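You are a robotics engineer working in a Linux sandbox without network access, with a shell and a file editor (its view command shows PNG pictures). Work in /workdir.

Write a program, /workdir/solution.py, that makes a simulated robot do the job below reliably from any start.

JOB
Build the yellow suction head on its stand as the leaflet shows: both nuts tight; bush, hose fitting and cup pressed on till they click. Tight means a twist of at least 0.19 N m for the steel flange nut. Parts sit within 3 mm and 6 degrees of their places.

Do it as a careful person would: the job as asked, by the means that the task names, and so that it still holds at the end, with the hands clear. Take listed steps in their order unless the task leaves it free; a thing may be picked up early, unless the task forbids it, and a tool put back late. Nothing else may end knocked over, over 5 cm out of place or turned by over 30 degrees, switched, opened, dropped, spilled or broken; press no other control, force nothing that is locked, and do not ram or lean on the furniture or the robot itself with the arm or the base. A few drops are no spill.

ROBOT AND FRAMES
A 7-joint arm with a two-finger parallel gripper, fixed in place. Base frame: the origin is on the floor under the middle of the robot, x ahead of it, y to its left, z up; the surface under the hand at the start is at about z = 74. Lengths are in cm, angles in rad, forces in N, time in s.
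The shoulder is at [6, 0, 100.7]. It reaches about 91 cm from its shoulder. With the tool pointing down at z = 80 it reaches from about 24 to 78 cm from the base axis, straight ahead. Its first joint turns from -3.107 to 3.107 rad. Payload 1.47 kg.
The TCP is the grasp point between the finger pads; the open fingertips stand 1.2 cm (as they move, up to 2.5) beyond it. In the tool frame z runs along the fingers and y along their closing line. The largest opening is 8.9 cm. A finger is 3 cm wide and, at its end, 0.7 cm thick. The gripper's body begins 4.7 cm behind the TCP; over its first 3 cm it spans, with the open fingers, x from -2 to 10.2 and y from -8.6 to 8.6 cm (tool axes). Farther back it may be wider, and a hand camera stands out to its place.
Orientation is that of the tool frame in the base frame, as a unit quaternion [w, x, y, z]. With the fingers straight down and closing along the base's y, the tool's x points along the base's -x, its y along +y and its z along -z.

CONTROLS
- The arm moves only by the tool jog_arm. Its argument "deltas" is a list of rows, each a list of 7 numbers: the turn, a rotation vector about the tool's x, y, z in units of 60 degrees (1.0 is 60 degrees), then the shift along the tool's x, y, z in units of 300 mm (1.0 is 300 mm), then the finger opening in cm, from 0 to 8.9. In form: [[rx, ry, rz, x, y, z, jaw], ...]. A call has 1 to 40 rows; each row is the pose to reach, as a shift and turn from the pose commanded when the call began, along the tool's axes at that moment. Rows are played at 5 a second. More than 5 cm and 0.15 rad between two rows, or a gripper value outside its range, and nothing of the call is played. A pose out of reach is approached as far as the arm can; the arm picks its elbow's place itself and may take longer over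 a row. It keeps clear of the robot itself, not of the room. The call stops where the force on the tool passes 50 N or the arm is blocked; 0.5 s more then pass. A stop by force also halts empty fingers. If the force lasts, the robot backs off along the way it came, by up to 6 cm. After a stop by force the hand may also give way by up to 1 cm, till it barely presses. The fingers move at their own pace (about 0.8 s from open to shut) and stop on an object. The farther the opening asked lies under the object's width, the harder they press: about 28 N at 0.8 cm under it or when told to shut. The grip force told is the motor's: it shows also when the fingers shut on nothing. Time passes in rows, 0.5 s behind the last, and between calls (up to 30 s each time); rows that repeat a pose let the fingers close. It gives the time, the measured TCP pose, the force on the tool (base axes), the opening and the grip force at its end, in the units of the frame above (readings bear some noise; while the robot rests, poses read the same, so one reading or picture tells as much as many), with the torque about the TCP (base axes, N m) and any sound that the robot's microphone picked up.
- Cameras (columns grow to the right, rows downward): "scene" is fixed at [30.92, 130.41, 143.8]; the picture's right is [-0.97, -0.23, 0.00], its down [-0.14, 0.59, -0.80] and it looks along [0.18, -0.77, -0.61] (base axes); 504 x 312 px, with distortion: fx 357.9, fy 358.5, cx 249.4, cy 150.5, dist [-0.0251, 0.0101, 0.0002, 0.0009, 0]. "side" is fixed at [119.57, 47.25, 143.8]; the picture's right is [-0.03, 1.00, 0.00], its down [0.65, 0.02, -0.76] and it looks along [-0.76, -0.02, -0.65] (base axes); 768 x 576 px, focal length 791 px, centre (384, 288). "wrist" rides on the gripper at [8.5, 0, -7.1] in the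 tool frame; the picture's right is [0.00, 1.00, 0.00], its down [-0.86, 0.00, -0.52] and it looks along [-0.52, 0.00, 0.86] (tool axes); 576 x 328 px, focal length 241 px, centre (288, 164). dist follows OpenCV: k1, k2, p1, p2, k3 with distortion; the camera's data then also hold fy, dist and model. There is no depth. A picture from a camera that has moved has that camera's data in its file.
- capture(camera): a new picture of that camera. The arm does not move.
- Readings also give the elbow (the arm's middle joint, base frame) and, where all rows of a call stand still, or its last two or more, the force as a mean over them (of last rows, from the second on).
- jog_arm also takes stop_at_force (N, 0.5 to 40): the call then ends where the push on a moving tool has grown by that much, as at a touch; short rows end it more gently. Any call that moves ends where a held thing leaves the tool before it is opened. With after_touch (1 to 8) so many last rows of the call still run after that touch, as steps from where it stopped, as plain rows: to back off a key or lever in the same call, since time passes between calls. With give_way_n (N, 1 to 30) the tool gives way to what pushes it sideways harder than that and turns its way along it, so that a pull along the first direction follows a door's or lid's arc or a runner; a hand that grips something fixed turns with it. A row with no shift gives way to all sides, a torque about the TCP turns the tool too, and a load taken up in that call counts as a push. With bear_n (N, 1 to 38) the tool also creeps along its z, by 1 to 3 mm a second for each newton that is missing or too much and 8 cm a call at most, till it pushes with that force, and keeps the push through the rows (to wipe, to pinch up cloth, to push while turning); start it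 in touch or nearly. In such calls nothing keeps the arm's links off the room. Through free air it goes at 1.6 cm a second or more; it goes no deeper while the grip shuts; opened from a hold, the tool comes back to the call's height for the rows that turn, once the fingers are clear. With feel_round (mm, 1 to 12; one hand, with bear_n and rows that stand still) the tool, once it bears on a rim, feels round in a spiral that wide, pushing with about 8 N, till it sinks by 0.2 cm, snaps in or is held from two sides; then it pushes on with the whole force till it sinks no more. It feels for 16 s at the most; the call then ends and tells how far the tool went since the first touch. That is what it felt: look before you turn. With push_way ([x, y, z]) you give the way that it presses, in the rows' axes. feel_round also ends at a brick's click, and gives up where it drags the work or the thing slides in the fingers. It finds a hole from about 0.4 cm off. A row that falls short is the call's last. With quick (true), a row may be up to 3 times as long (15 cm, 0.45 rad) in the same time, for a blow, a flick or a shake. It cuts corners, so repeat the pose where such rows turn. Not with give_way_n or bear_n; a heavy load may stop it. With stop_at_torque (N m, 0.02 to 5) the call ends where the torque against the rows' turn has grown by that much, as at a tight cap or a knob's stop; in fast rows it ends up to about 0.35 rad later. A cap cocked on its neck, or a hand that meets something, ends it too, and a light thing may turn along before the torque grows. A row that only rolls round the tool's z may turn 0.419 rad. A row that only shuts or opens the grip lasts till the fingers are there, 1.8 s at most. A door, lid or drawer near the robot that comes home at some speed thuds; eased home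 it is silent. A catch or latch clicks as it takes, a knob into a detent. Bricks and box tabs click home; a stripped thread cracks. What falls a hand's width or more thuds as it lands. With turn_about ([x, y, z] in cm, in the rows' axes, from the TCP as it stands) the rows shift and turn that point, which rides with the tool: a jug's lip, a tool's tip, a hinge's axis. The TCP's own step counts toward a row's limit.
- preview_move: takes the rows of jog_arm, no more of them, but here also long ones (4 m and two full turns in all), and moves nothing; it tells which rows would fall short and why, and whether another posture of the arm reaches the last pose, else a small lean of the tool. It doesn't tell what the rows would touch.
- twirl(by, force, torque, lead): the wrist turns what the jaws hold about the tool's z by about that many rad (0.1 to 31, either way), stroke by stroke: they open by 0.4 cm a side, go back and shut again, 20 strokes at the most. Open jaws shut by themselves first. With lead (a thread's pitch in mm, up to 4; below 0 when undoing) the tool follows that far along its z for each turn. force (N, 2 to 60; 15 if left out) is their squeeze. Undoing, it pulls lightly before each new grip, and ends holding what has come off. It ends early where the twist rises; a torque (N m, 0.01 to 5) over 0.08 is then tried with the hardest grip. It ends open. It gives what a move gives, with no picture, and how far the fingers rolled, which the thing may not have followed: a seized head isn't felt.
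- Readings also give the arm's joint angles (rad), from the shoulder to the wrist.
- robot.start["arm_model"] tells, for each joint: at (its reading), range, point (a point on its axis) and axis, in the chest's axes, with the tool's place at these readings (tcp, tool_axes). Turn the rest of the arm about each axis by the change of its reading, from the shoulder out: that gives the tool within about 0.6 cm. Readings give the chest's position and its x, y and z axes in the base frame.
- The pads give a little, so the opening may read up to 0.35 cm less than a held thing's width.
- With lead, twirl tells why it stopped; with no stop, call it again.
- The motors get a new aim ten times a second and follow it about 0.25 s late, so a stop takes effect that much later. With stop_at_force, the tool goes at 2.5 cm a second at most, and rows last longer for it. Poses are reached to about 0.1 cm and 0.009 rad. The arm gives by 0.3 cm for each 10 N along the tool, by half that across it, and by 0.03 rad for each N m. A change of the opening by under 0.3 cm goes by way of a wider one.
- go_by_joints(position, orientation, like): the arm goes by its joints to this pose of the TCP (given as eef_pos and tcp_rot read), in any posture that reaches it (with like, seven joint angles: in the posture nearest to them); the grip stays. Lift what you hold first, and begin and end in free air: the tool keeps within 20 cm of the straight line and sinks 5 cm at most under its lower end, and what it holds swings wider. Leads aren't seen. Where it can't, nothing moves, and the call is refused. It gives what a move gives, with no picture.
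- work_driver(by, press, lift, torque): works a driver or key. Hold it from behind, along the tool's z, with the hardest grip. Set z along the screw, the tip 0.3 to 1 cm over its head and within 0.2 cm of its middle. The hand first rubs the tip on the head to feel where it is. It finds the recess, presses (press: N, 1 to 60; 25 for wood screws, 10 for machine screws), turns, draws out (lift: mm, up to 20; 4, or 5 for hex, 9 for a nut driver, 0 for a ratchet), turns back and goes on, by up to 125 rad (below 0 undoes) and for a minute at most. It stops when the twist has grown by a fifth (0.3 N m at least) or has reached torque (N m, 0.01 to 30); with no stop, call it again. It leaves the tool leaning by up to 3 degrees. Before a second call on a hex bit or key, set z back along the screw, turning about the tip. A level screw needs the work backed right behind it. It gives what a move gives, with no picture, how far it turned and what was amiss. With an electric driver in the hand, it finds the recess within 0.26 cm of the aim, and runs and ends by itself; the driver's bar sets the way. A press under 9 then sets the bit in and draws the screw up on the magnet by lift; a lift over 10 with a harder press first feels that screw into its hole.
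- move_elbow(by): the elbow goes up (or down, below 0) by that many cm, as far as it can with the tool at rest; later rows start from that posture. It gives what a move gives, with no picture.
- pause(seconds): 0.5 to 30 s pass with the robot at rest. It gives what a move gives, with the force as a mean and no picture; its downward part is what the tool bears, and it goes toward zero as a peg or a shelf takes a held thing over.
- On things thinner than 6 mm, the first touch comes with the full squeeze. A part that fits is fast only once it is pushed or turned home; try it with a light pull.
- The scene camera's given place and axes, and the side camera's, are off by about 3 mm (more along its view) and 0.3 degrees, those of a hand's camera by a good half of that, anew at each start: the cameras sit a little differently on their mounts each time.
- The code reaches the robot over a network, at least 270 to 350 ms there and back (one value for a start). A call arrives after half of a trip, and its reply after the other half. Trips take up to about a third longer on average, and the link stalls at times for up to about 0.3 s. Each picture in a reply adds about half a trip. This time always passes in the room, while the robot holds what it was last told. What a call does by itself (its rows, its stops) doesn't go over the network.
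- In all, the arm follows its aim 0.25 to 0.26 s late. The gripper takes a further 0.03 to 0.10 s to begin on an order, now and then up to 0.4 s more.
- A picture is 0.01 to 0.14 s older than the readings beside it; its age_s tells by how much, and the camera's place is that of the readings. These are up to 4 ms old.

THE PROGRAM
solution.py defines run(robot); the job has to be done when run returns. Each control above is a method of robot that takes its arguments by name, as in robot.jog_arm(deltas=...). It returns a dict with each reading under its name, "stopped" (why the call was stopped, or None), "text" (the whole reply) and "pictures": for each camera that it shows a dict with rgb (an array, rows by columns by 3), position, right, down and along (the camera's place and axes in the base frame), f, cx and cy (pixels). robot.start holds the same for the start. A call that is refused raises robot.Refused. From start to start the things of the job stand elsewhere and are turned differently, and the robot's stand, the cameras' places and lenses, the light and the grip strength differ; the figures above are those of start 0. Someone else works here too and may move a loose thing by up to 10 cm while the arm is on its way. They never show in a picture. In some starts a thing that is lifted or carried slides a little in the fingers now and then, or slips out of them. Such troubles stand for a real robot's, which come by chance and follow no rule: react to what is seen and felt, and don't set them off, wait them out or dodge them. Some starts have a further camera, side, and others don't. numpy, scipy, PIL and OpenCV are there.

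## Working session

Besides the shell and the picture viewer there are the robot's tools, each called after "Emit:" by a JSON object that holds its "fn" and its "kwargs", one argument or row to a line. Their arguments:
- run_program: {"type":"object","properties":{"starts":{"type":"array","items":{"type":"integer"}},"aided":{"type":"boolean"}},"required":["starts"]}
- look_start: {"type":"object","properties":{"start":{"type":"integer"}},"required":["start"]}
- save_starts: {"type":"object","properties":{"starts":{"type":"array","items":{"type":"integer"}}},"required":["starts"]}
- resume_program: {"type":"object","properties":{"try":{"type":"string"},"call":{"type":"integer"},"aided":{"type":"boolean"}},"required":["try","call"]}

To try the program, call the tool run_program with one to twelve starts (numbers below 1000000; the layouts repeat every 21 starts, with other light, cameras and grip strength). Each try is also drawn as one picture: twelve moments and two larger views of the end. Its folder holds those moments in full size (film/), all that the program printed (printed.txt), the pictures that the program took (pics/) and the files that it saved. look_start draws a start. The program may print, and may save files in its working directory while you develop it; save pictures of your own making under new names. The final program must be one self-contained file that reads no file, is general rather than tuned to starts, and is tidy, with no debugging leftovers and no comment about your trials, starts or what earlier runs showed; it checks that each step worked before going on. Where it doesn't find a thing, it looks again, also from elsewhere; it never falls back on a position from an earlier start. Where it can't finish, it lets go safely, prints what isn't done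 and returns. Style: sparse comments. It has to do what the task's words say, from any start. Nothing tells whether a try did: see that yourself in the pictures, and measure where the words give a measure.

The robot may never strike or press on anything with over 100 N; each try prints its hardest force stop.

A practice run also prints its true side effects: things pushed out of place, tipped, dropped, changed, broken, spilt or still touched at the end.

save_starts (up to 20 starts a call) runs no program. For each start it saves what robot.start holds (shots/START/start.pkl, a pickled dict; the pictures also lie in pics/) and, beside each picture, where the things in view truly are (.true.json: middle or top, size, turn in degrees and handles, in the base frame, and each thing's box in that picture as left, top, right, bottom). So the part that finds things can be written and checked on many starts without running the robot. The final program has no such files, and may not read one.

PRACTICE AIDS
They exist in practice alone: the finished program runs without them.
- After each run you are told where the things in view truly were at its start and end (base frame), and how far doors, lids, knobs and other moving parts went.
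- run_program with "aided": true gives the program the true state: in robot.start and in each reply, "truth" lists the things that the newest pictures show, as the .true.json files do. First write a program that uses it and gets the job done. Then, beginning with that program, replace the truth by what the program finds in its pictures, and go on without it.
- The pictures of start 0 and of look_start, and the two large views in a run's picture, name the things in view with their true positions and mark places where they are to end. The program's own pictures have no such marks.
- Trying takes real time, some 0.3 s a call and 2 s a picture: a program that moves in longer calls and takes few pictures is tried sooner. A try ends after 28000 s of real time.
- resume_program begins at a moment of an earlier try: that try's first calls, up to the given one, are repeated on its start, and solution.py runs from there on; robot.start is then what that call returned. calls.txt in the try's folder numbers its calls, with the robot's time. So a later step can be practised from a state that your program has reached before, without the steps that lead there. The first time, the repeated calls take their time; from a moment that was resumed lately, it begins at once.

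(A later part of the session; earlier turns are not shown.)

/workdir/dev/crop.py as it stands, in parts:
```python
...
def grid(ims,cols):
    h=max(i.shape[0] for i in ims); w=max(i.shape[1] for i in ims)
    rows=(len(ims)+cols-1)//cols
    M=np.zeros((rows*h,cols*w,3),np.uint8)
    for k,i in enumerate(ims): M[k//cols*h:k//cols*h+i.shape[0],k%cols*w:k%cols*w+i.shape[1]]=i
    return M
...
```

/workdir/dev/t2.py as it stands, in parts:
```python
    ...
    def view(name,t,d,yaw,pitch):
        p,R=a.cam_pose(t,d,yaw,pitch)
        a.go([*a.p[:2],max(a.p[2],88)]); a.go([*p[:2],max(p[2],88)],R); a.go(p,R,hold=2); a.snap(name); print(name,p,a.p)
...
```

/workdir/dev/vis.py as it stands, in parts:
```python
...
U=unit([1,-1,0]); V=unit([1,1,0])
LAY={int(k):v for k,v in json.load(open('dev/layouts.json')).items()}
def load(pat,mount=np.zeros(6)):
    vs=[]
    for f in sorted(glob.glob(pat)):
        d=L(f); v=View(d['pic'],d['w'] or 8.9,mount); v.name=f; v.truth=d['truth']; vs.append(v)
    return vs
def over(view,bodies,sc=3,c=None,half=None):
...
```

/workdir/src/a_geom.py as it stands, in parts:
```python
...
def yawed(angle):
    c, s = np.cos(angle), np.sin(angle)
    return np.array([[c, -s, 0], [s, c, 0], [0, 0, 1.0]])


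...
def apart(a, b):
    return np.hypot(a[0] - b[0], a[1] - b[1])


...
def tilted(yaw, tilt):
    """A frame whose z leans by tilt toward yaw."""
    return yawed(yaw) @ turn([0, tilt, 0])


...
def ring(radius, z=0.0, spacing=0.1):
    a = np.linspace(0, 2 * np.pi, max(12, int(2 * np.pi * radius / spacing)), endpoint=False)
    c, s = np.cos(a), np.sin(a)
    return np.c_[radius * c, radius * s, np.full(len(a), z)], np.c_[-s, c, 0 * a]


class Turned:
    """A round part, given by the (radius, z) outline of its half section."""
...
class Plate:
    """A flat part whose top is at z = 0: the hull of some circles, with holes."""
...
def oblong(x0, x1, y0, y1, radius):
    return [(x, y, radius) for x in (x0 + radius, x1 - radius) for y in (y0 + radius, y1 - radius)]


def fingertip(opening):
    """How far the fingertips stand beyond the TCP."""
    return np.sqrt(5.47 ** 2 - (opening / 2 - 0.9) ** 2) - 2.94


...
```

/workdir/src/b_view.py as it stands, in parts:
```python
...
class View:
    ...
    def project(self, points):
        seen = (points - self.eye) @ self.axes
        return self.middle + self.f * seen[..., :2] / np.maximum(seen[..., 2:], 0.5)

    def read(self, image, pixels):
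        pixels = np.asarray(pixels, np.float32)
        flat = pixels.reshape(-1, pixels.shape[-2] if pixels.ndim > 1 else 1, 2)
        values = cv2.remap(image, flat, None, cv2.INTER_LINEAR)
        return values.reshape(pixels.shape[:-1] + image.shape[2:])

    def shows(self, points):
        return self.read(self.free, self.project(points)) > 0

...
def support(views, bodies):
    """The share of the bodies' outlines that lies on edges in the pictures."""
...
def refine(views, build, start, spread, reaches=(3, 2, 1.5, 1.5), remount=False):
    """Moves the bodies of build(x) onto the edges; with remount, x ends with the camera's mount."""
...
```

View /workdir/v/a.png

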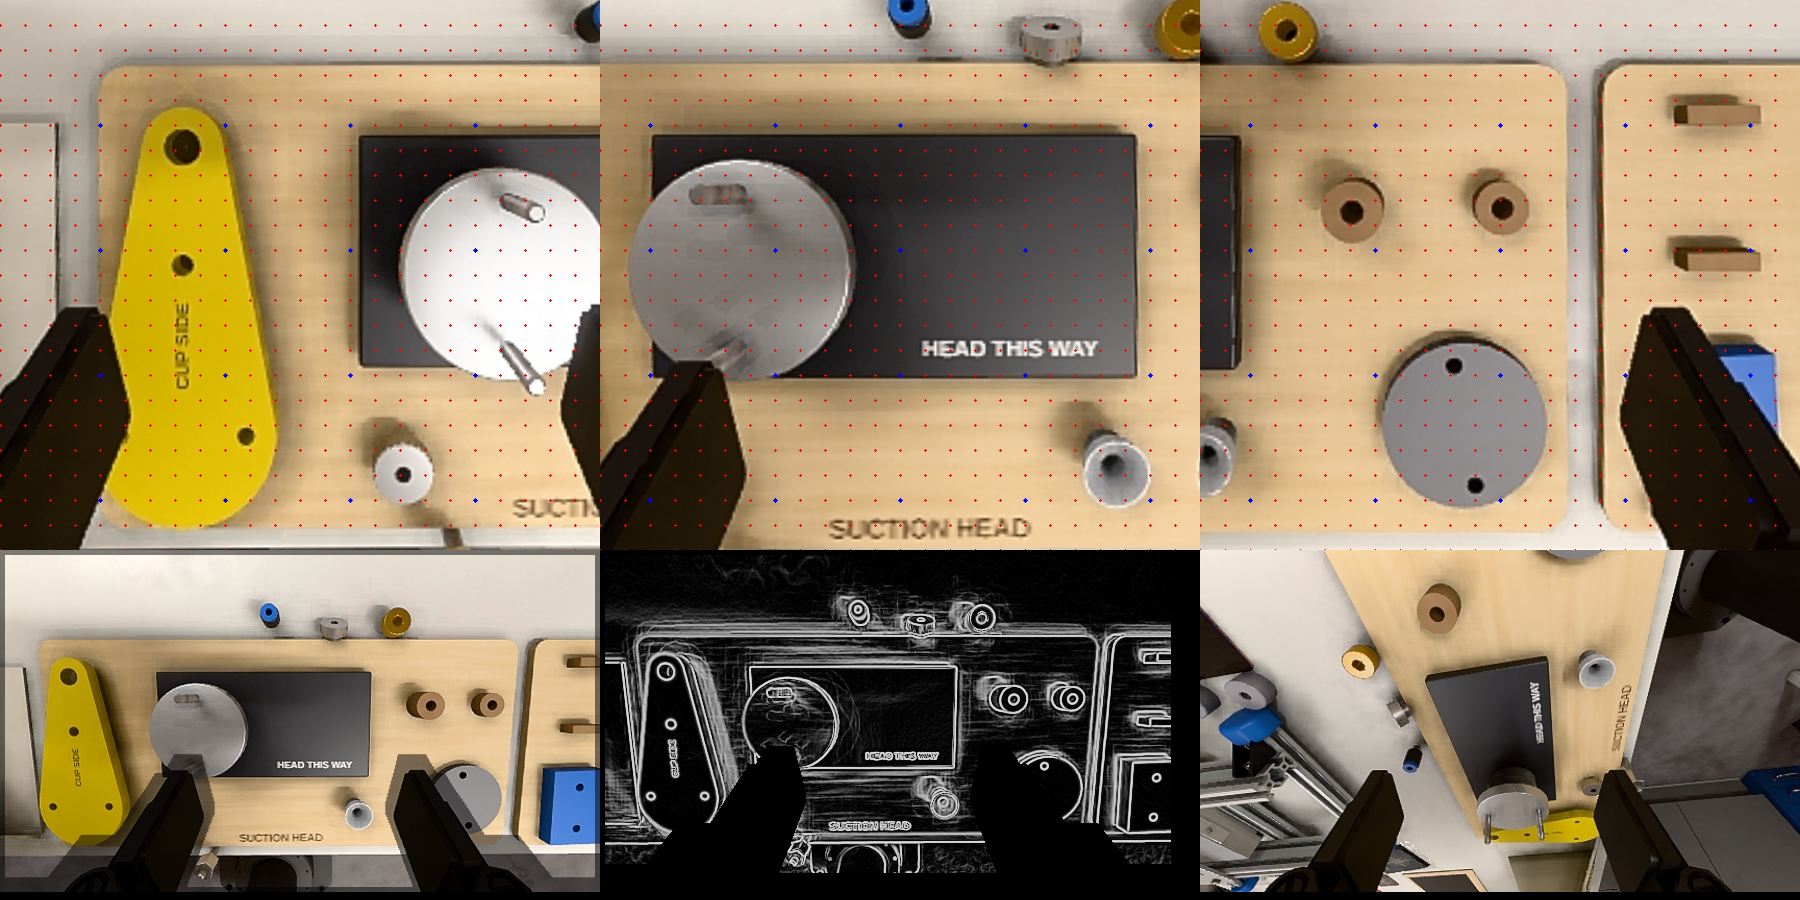

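```bash
cd /workdir; cat > dev/dims.py <<'E'
exec(open('dev/vis.py').read())
class Ring:
    def __init__(s,r): s.o=ring(r)
    def outline(s,eye): return s.o
BASE=Plate(oblong(-9.5,9.5,-4.8,4.8,0.1),0.8)
BOARD=Plate(oblong(-22,22,-10,10,1.4),0.8,spacing=1.0)
FL=Turned([(0,-0.8),(3.7,-0.8),(3.7,0),(0,0)],0.15)
STUD=Turned([(0,-3.2),(0.3,-3.2),(0.3,0),(0,0)])
ARM=Plate([(0,0,3.7),(11.5,0,1.6)],1.0)
DISC=Plate([(0,0,3.4)],0.8)
H=Ring(0.35); HB=Ring(0.7); HO=Turned([(0.45,-2.2),(1.2,-2.2),(1.2,0),(0.45,0),(0.45,-2.2)]); HO2=Turned([(0.45,-1.2),(1.1,-1.2),(1.1,0),(0.45,0),(0.45,-1.2)])
def run(s,show=False):
    vs=load(f'runs/008_start{s}/sv*.pkl'); T={t['name']:t for t in LAY[s]}
    S=T['flange stand']['centre']; A=T['suction arm']['centre']; D=T['flange disc']['centre']
    P=dict(sx=(S[0],.3),sy=(S[1],.3),sz=(75.6,.2),sa=(-np.pi/4,.01),bl=(1,.003),bw=(1,.005),fu=(-4.7,.3),fv=(0,.1),fz=(79.4,.3),fr=(1,.05),ft=(1,.3),
      tv=(2.5,.2),tz=(82.6,.1),tr=(1,.1),tu=(0,.1),ax=(A[0]-4.7*.707,.3),ay=(A[1]-4.7*.707,.3),az=(76.6,.2),aa=(np.pi/4,.02),hv=(2.5,.2),hr=(1,.2),hu=(0,.1),h2=(6.8,.2),h2r=(1.2,.2),h3=(11.5,.2),h3r=(1,.2),
      dx=(D[0],.3),dy=(D[1],.3),dz=(75.6,.2),da=(np.radians(T['flange disc']['yaw']),.05),dr=(1,.02),dv=(2.5,.2),dh=(1,.2),bu=(1.35,.2),bv=(-2.2,.2),bz=(74.8,.2),
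      o1u=(13.8,.3),o1v=(1.8,.3),o1z=(77,.3),o1r=(1,.1),o2u=(19.8,.3),o2v=(1.8,.3),o2z=(76,.3),o2r=(1,.1))
    names=list(P)
    def build(x):
        g=type('G',(),dict(zip(names,x))); R=yawed(g.sa); o=np.array([g.sx,g.sy,0]); B=[]
        sc=lambda a,b=None,c=1: np.diag([a,a if b is None else b,c])
        B.append((BASE,R@sc(g.bl,g.bw),o+g.sz*UP)); f=o+R@[g.fu,g.fv,0]
        B.append((FL,R@sc(g.fr,None,g.ft),f+g.fz*UP))
        for k in(-1,1): B.append((STUD,R@sc(g.tr),f+R@[g.tu,k*g.tv,g.tz]))
        B.append((BOARD,R,o+R@[g.bu,g.bv,g.bz]))
        B.append((HO,sc(g.o1r),o+R@[g.o1u,g.o1v,g.o1z])); B.append((HO2,sc(g.o2r),o+R@[g.o2u,g.o2v,g.o2z]))
        R=yawed(g.aa); o=np.array([g.ax,g.ay,g.az]); B.append((ARM,R,o))
        for k in(-1,1): B.append((H,sc(g.hr),o+R@[g.hu,k*g.hv,0]))
        B.append((H,sc(g.h2r),o+R@[g.h2,0,0])); B.append((HB,sc(g.h3r),o+R@[g.h3,0,0]))
        R=yawed(g.da); o=np.array([g.dx,g.dy,g.dz]); B.append((DISC,sc(g.dr),o))
        for k in(-1,1): B.append((H,sc(g.dh),o+R@[0,k*g.dv,0]))
        return B
    x0=[P[n][0] for n in names]+[0]*6; sp=[P[n][1] for n in names]+[.15,.15,.2,.004,.004,.004]
    x=refine(vs,build,x0,sp,(6,5,4,3,2,1.5,1.5),remount=True)
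    print(s,np.round(refine.last,2),x[-6:-3],x[-3:]*57.3,'S',x[:2]-S[:2])
    if show: cv2.imwrite('v/a.png',grid([over(vs[i],build(x),3,[*(np.array(S[:2])-3*U[:2]),78],140) for i in (1,6)],2))
    return names,x
X=[]
for s in (1,14,6,8,12,18,20,0,5):
    names,x=run(s,s==14); X.append(x)
X=np.array(X)
print(' '.join(f'{n}={np.median(X[:,i]):.3f}({np.std(X[:,i]):.3f})' for i,n in enumerate(names) if n not in('sx','sy','ax','ay','dx','dy','da')))
E
time python3 dev/dims.py
```

```text
1 [ 0.2  -0.05] [-0.146 -0.026 -0.282] [-0.194  0.047 -0.019] S [0.055 0.092]
14 [0.17 0.  ] [ 0.081 -0.233  0.185] [-0.011 -0.006  0.119] S [-0.031  0.111]
6 [ 0.21 -0.06] [-0.06  -0.084  0.197] [ 0.001 -0.017 -0.311] S [ 0.04  -0.041]
8 [ 0.19 -0.07] [-0.009 -0.137  0.189] [ 0.087  0.114 -0.04 ] S [-0.108 -0.025]
12 [ 0.2  -0.07] [-0.047  0.095  0.323] [-0.001  0.093  0.009] S [-0.073  0.094]
18 [ 0.21 -0.13] [-0.209  0.075  0.16 ] [ 0.046  0.081 -0.048] S [-0.027 -0.099]
20 [ 0.17 -0.  ] [ 0.049 -0.003  0.348] [ 0.118 -0.114  0.069] S [-0.01   0.062]
0 [ 0.19 -0.11] [ 0.157 -0.093  0.154] [-0.034  0.158 -0.048] S [-0.077  0.031]
5 [ 0.21 -0.34] [ 0.035 -0.062 -0.583] [0.012 0.001 0.044] S [0.079 0.053]
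sz=75.809(0.041) sa=-0.785(0.001) bl=0.997(0.001) bw=0.995(0.001) fu=-4.491(0.006) fv=-0.003(0.007) fz=79.649(0.286) fr=0.965(0.004) ft=1.239(0.389) tv=2.499(0.015) tz=82.691(0.117) tr=0.982(0.063) tu=-0.000(0.023) az=76.508(0.281) aa=0.785(0.001) hv=2.505(0.038) hr=0.930(0.022) hu=0.021(0.014) h2=6.820(0.018) h2r=1.170(0.021) h3=11.528(0.019) h3r=1.011(0.016) dz=75.513(0.168) dr=0.997(0.010) dv=2.500(0.072) dh=0.891(0.035) bu=1.311(0.046) bv=-2.215(0.050) bz=74.662(0.077) o1u=14.305(0.312) o1v=1.799(0.040) o1z=76.880(0.029) o1r=0.994(0.015) o2u=19.972(0.285) o2v=1.827(0.141) o2z=75.922(0.229) o2r=0.987(0.088)
real	0m30.337s
user	0m36.718s
sys	0m1.828s
```

View /workdir/v/a.png

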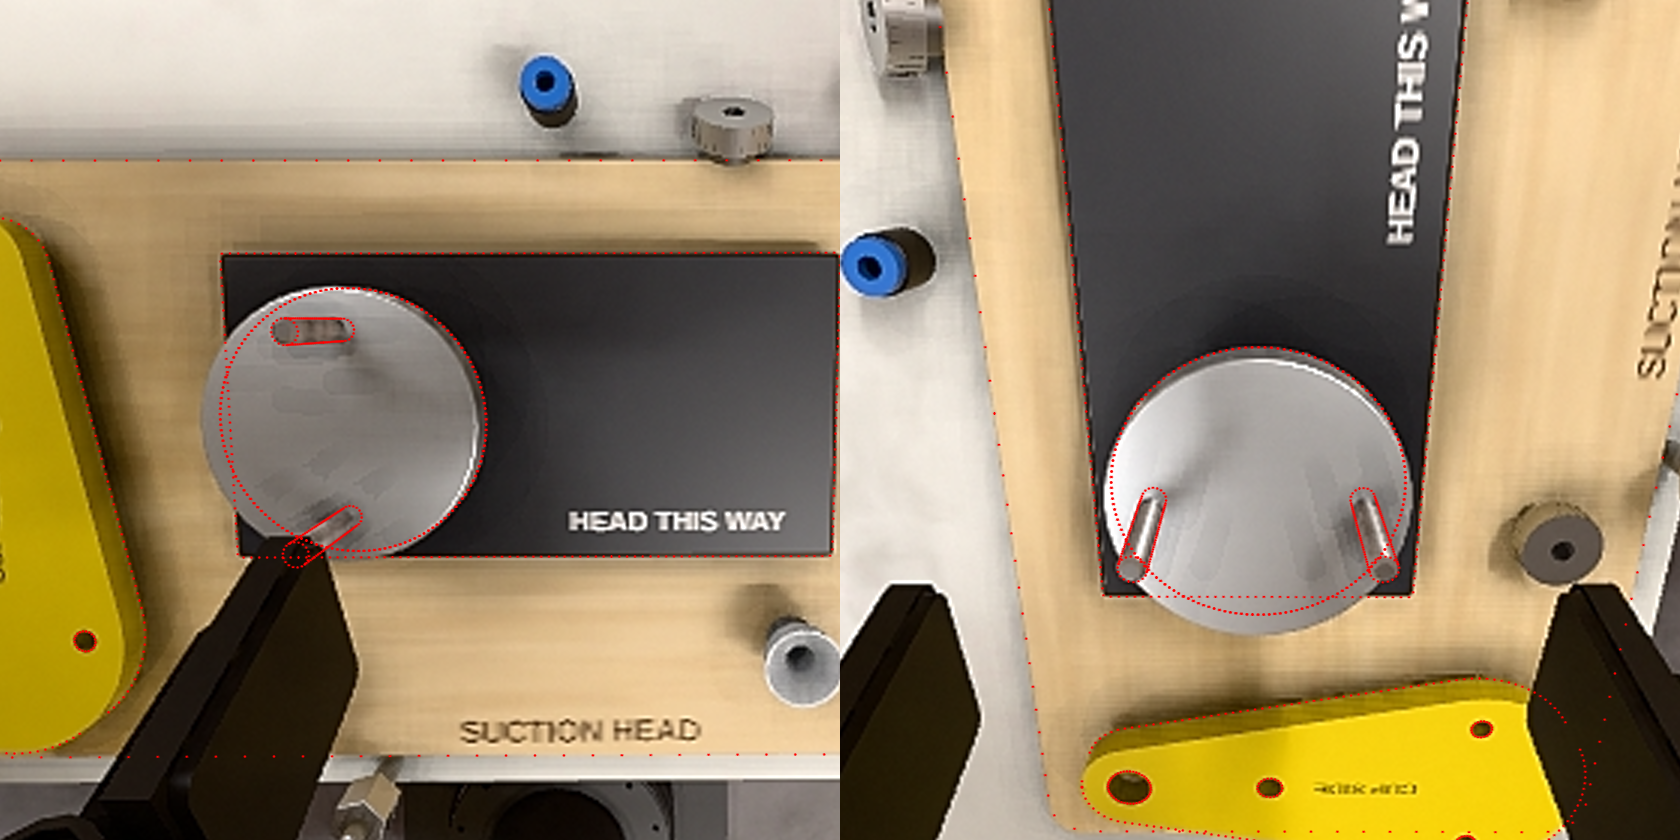

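```bash
cd /workdir; sed -i 's/-4.8,4.8,0.1),0.8)/-4.8,4.8,0.1),1.0)/; s/sz=(75.6,.2)/sz=(75.8,.2)/; s/fu=(-4.7,.3)/fu=(-4.5,.1)/; s/fz=(79.4,.3),fr=(1,.05),ft=(1,.3)/fz=(79.8,.2),fr=(0.97,.02),ft=(1.25,.2)/; s/(0,-3.2),(0.3,-3.2)/(0,-2.8),(0.3,-2.8)/; s/o1u=(13.8,.3)/o1u=(14.3,.2)/; s/o2u=(19.8,.3)/o2u=(20,.2)/; s/\[.15,.15,.2,.004/[.15,.15,.35,.004/; s/(6,5,4,3,2,1.5,1.5)/(5,4,4,3,3,2,2,1.5,1.5)/' dev/dims.py; python3 dev/dims.py; python3 - <<'E'
import json
L=json.load(open('/workdir/dev/layouts.json'))
for s in ('10','17'):
    for t in sorted(L[s],key=lambda t:t['name']): print(s,t['name'],t['centre'],t['tilt'])
E
```

```text
1 [ 0.21 -0.1 ] [-0.141 -0.025 -0.301] [-0.227  0.041 -0.011] S [0.043 0.098]
14 [ 0.19 -0.01] [ 0.088 -0.226  0.161] [-0.009 -0.02   0.119] S [-0.044  0.131]
6 [ 0.21 -0.13] [-0.063 -0.078  0.164] [-0.006 -0.01  -0.332] S [ 0.045 -0.032]
8 [ 0.2 -0.1] [-0.003 -0.129  0.162] [ 0.087  0.101 -0.036] S [-0.119 -0.015]
12 [ 0.21 -0.07] [-0.038  0.11   0.277] [-0.008  0.077  0.012] S [-0.087  0.104]
18 [ 0.22 -0.18] [-0.207  0.079  0.146] [ 0.047  0.077 -0.043] S [-0.034 -0.084]
20 [ 0.17 -0.01] [0.051 0.002 0.329] [ 0.115 -0.118  0.069] S [-0.016  0.072]
0 [ 0.2  -0.11] [ 0.159 -0.089  0.137] [-0.036  0.153 -0.045] S [-0.089  0.05 ]
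5 [ 0.21 -0.35] [ 0.018 -0.053 -0.582] [0.022 0.041 0.012] S [0.062 0.061]
sz=75.881(0.041) sa=-0.785(0.001) bl=0.995(0.001) bw=0.993(0.001) fu=-4.470(0.010) fv=-0.009(0.010) fz=79.684(0.048) fr=0.964(0.003) ft=1.248(0.387) tv=2.500(0.008) tz=82.573(0.053) tr=0.994(0.025) tu=-0.002(0.005) az=76.533(0.275) aa=0.785(0.001) hv=2.505(0.038) hr=0.939(0.019) hu=0.022(0.015) h2=6.821(0.017) h2r=1.171(0.018) h3=11.529(0.019) h3r=1.016(0.054) dz=75.532(0.166) dr=0.998(0.010) dv=2.500(0.071) dh=0.900(0.034) bu=1.327(0.058) bv=-2.230(0.057) bz=74.701(0.098) o1u=14.325(0.009) o1v=1.792(0.008) o1z=76.900(0.037) o1r=0.996(0.001) o2u=20.318(0.199) o2v=1.792(0.053) o2z=75.893(0.118) o2r=0.996(0.034)
10 cup stem [47.2, 53.8, 76.9] 0
10 cup stem [47.2, 53.7, 76.9] 0
10 flange disc [54.6, 27.0, 75.2] 0
10 flange stand [45.9, 44.2, 78.7] 0
10 guide bush [59.0, 33.0, 75.8] 0
10 hose fitting [57.5, 44.5, 75.4] 0
10 steel flange nut [34.1, 43.3, 75.5] 0
10 steel flange nut [38.3, 39.0, 75.5] 0
10 suction arm [32.4, 54.1, 76.1] 0
10 suction arm [32.5, 54.1, 76.1] 0
10 suction cup [42.6, 34.8, 75.9] 0
17 cup stem [65.0, 34.7, 76.9] 0
17 cup stem [65.1, 34.6, 76.9] 0
17 flange disc [52.9, 24.3, 75.2] 0
17 flange stand [45.9, 44.2, 78.7] 0
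17 guide bush [54.5, 51.2, 75.0] 0
17 hose fitting [65.5, 39.7, 75.4] 0
17 steel flange nut [33.3, 43.6, 75.5] 0
17 steel flange nut [40.1, 36.5, 75.5] 0
17 steel flange nut [40.2, 36.5, 75.5] 0
17 suction arm [32.4, 54.1, 76.1] 0
17 suction arm [32.5, 54.1, 76.1] 0
17 suction cup [60.8, 47.8, 75.1] 0
```

```bash
cd /workdir; cat > dev/pdims.py <<'E'
exec(open('dev/vis.py').read())
from scipy.optimize import minimize
def stepped(bore,*steps):
    z=-sum(h for _,h in steps)/2; pts=[(bore,z)]
    for r,h in steps: pts+=[(r,z),(r,z+h)]; z+=h
    return pts+[(bore,z)]
SH=dict(stem=Turned([(0,-2.15),(0.39,-2.1),(0.39,-0.05),(0.86,-0.05),(0.86,1.45),(0.28,1.45),(0.28,2.13),(0,2.15)]),
 fitting=Turned([(0,-1.45),(0.39,-1.4),(0.39,-0.55),(0.8,-0.55),(0.8,1.05),(0.7,1.05),(0.7,1.45),(0.3,1.45),(0.3,0.5),(0,0.5)]),
 bush=Turned(stepped(0.42,(0.68,0.9),(1.1,1.1))), nut=Turned(stepped(0.3,(0.75,0.5),(1.17,0.9))),
 cup=Turned([(0.3,-1.1),(0.7,-1.1),(0.7,-0.2),(1.0,0.2),(0.8,0.5),(1.25,1.1),(0.3,0.2)]))
ims=[]
for s,n,c in [(4,'stem',[53.2,45.6,74.8]),(12,'fitting',[39.3,58.5,74.8]),(13,'bush',[46.1,57.2,75.1]),(6,'nut',[46.2,50.5,75.1]),(12,'cup',[54.6,39.2,75.9])]:
    vs=load(f'runs/007_start{s}/{n}_*.pkl'); sh=SH[n]
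    t=[t for t in LAY[s] if apart(t['centre'],c)<0.3][0]
    build=lambda x:[(sh,tilted(x[3],x[4]),x[:3])]
    best=max((( support(vs,build(np.array([*c,a,np.radians(t['tilt'])]))),a) for a in np.radians(np.arange(0,360,10))))
    x=refine(vs,build,[*c,best[1],np.radians(t['tilt']),0,0,0,0,0,0],[.2,.2,.05,.2,.03,.15,.15,.3,.001,.001,.001],(5,4,3,3,2,1.5,1.5),True)
    print(n,x,np.degrees(x[3]),t['yaw'],support(vs,build(x)),refine.last)
    for v in [vs[i] for i in ((0,1,3,4,5) if n!='cup' else (2,3,4,5,0))]: ims.append(over(v,build(x),5,x[:3],36 if n=='stem' else 28))
cv2.imwrite('v/a.png',grid([cv2.resize(i,(300,300)) for i in ims],5))
E
python3 dev/pdims.py
```

```text
stem [53.161 45.653 74.712  1.469  1.579 -0.05   0.045 -0.63  -0.    -0.     0.   ] 84.1855566121347 -5.0 0.3566312819069328 (np.float64(0.2529625393324257), np.float64(0.18600723692876467))
fitting [39.205 58.565 74.718  1.124  1.585 -0.02   0.088  0.176 -0.     0.     0.   ] 64.39414900933394 -25.0 0.5726845597970693 (np.float64(0.220489940791445), np.float64(-0.16610343690247864))
bush [46.018 57.18  75.046  0.746  1.562 -0.186  0.144 -0.061 -0.    -0.    -0.   ] 42.715619963041576 133.0 0.5516386787773035 (np.float64(0.23656759881209888), np.float64(-0.09086258660036155))
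nut [46.266 50.434 75.101  0.831  1.559 -0.065 -0.055  0.193  0.    -0.    -0.   ] 47.63458281616755 138.0 0.4409584111838466 (np.float64(0.2186401295442941), np.float64(-0.06879862522137323))
cup [54.567 39.214 75.876  3.838  0.005 -0.002  0.083 -0.313  0.     0.     0.   ] 219.87636590775506 -80.0 0.44179614496584707 (np.float64(0.23955721970056132), np.float64(-0.39870918340027023))
```

View /workdir/v/a.png

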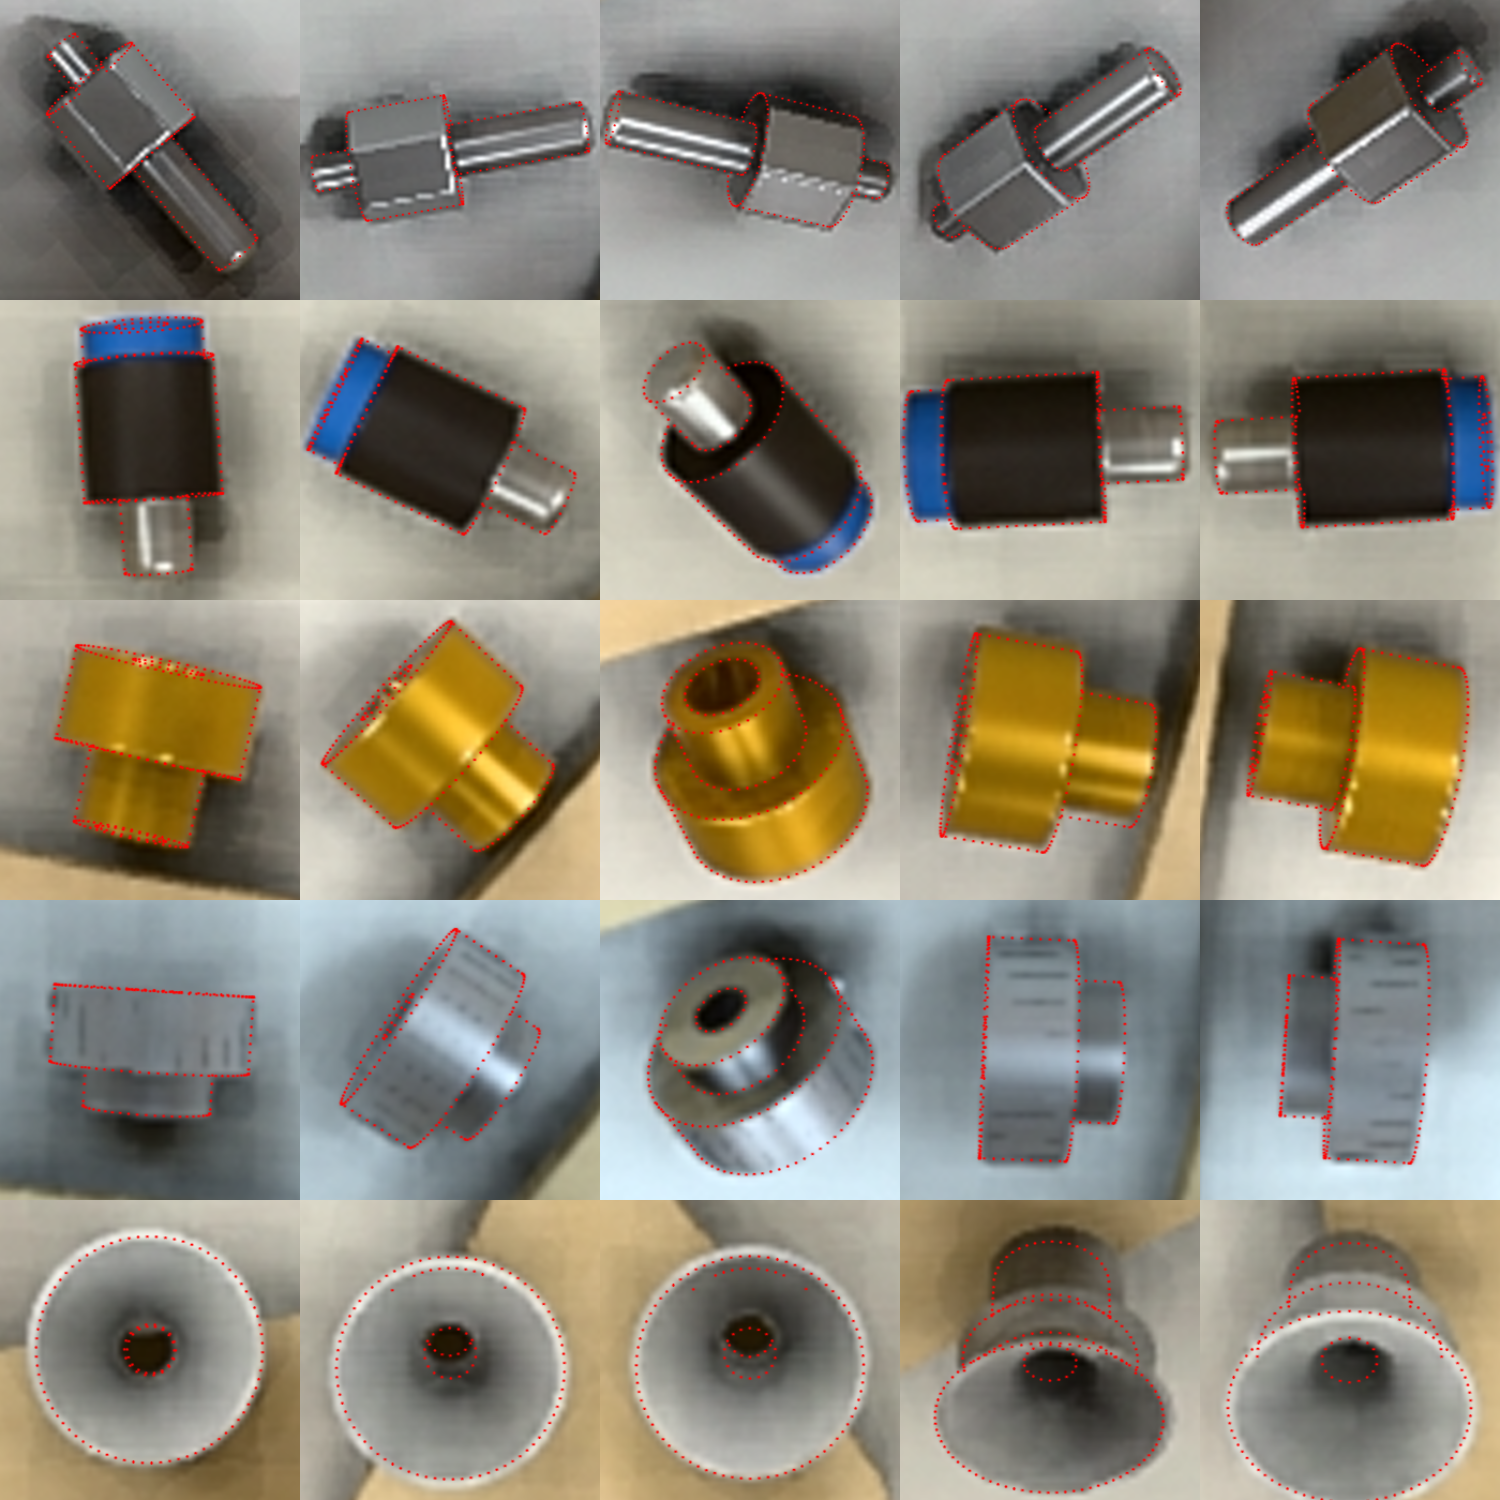

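```bash
cd /workdir
python3 -c "
exec(open('dev/vis.py').read())
from scipy.ndimage import uniform_filter
vs=load('runs/008_start14/sv*.pkl',np.array([0.088,-0.226,0.161,0,0,0.002]))
F=np.array([49.4,40.7,0])-4.5*U
us=np.arange(-25,45,.125); ws=np.arange(32,-16,-.125)
best=None;hs=np.arange(-0.8,12,0.25);C=[]
for h in hs:
    P=F+us[None,:,None]*U+ws[:,None,None]*V+(74.8+h)*UP
    I=np.array([v.read(v.rgb,v.project(P)) for v in vs[:6]]); M=np.array([v.shows(P) for v in vs[:6]])[...,None]
    n=M.sum(0); m=(I*M).sum(0)/np.maximum(n,1); c=(np.abs(I-m)*M).sum(0).mean(-1)/np.maximum(n[...,0]-1,0.01); c[n[...,0]<2]=60
    C.append(uniform_filter(np.minimum(c,60),13))
    if abs(h+0.8)<.01: I=np.where(M,I,np.nan); o=np.nan_to_num(np.nanmedian(I,0))[...,::-1].astype(np.uint8).copy()
H=hs[np.argmin(C,0)]
im=cv2.applyColorMap(((H+0.8)*20).astype(np.uint8),cv2.COLORMAP_JET)
for i in (o,im):
  for a in range(-20,45,10):
    for b in range(-10,32,10): cv2.circle(i,(int((a+25)*8),int((32-b)*8)),2,(255,0,255),-1)
cv2.imwrite('v/a.png',cv2.resize(np.hstack([o,im]),None,fx=1.3,fy=1.3))
for u,v in [(-7,22),(-5,22),(0,21),(4,21),(8,22),(13,21),(15,20)]: print(u,v,H[int((32-v)*8),int((u+25)*8)])
" 2>/dev/null
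```

```text
-7 22 7.7
-5 22 1.2
0 21 10.7
4 21 -0.8
8 22 4.2
13 21 2.45
15 20 0.7
```

View /workdir/v/a.png

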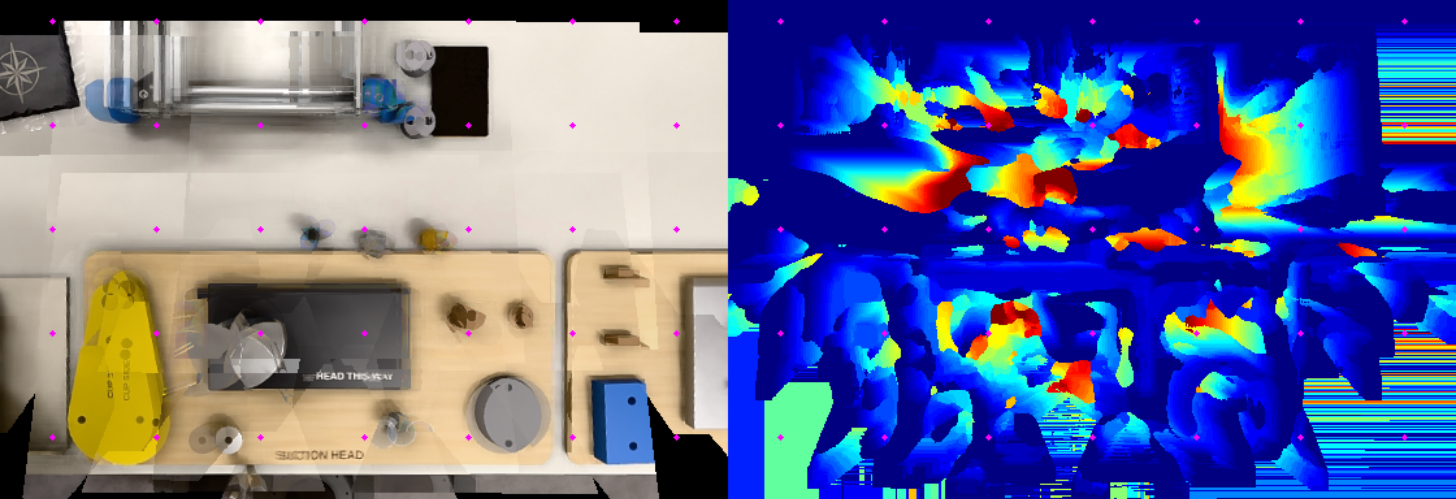

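```bash
cd /workdir; python3 -c "
exec(open('dev/vis.py').read())
vs=load('runs/008_start14/sv*.pkl',np.array([0.088,-0.226,0.161,0,0,0.002]))
F=np.array([49.4,40.7,74.8])-4.5*U
a=vs[4]
for px in [(55,88),(75,92),(100,97),(280,94),(296,95),(316,78),(330,85),(354,104),(45,85)]:
    d=a.axes@np.r_[(np.array(px)-a.middle)/a.f,1]; res=[]
    g=np.stack(np.meshgrid(np.arange(-5,6),np.arange(-5,6)),-1)+np.array(px)
    D=np.concatenate([(g-a.middle)/a.f,np.ones((11,11,1))],-1)@a.axes.T
    for h in np.arange(-0.8,14,.1):
        P=a.eye+D*((74.8+h-a.eye[2])/D[...,2:]); r=a.read(a.rgb,a.project(P)).ravel()
        res.append((sum(np.corrcoef(r,v.read(v.rgb,v.project(P)).ravel()+np.random.rand(363)*1e-3)[0,1] for v in (vs[3],vs[5])),h,(P[5,5]-F)@U,(P[5,5]-F)@V))
    print(px,np.round(max(res),2))
"
```

```text
(55, 88) [ 0.71  5.9  -8.45 20.26]
(75, 92) [ 0.75  6.   -6.92 19.95]
(100, 97) [ 0.67  5.4  -5.59 19.72]
(280, 94) [ 0.98  4.4   7.9  20.14]
(296, 95) [ 0.48  4.    9.18 20.15]
(316, 78) [ 0.91  2.7  10.94 21.88]
(330, 85) [ 1.88  3.   12.09 21.21]
(354, 104) [ 1.85  0.7  14.77 20.05]
(45, 85) [  1.13   2.6  -12.44  21.37]
```

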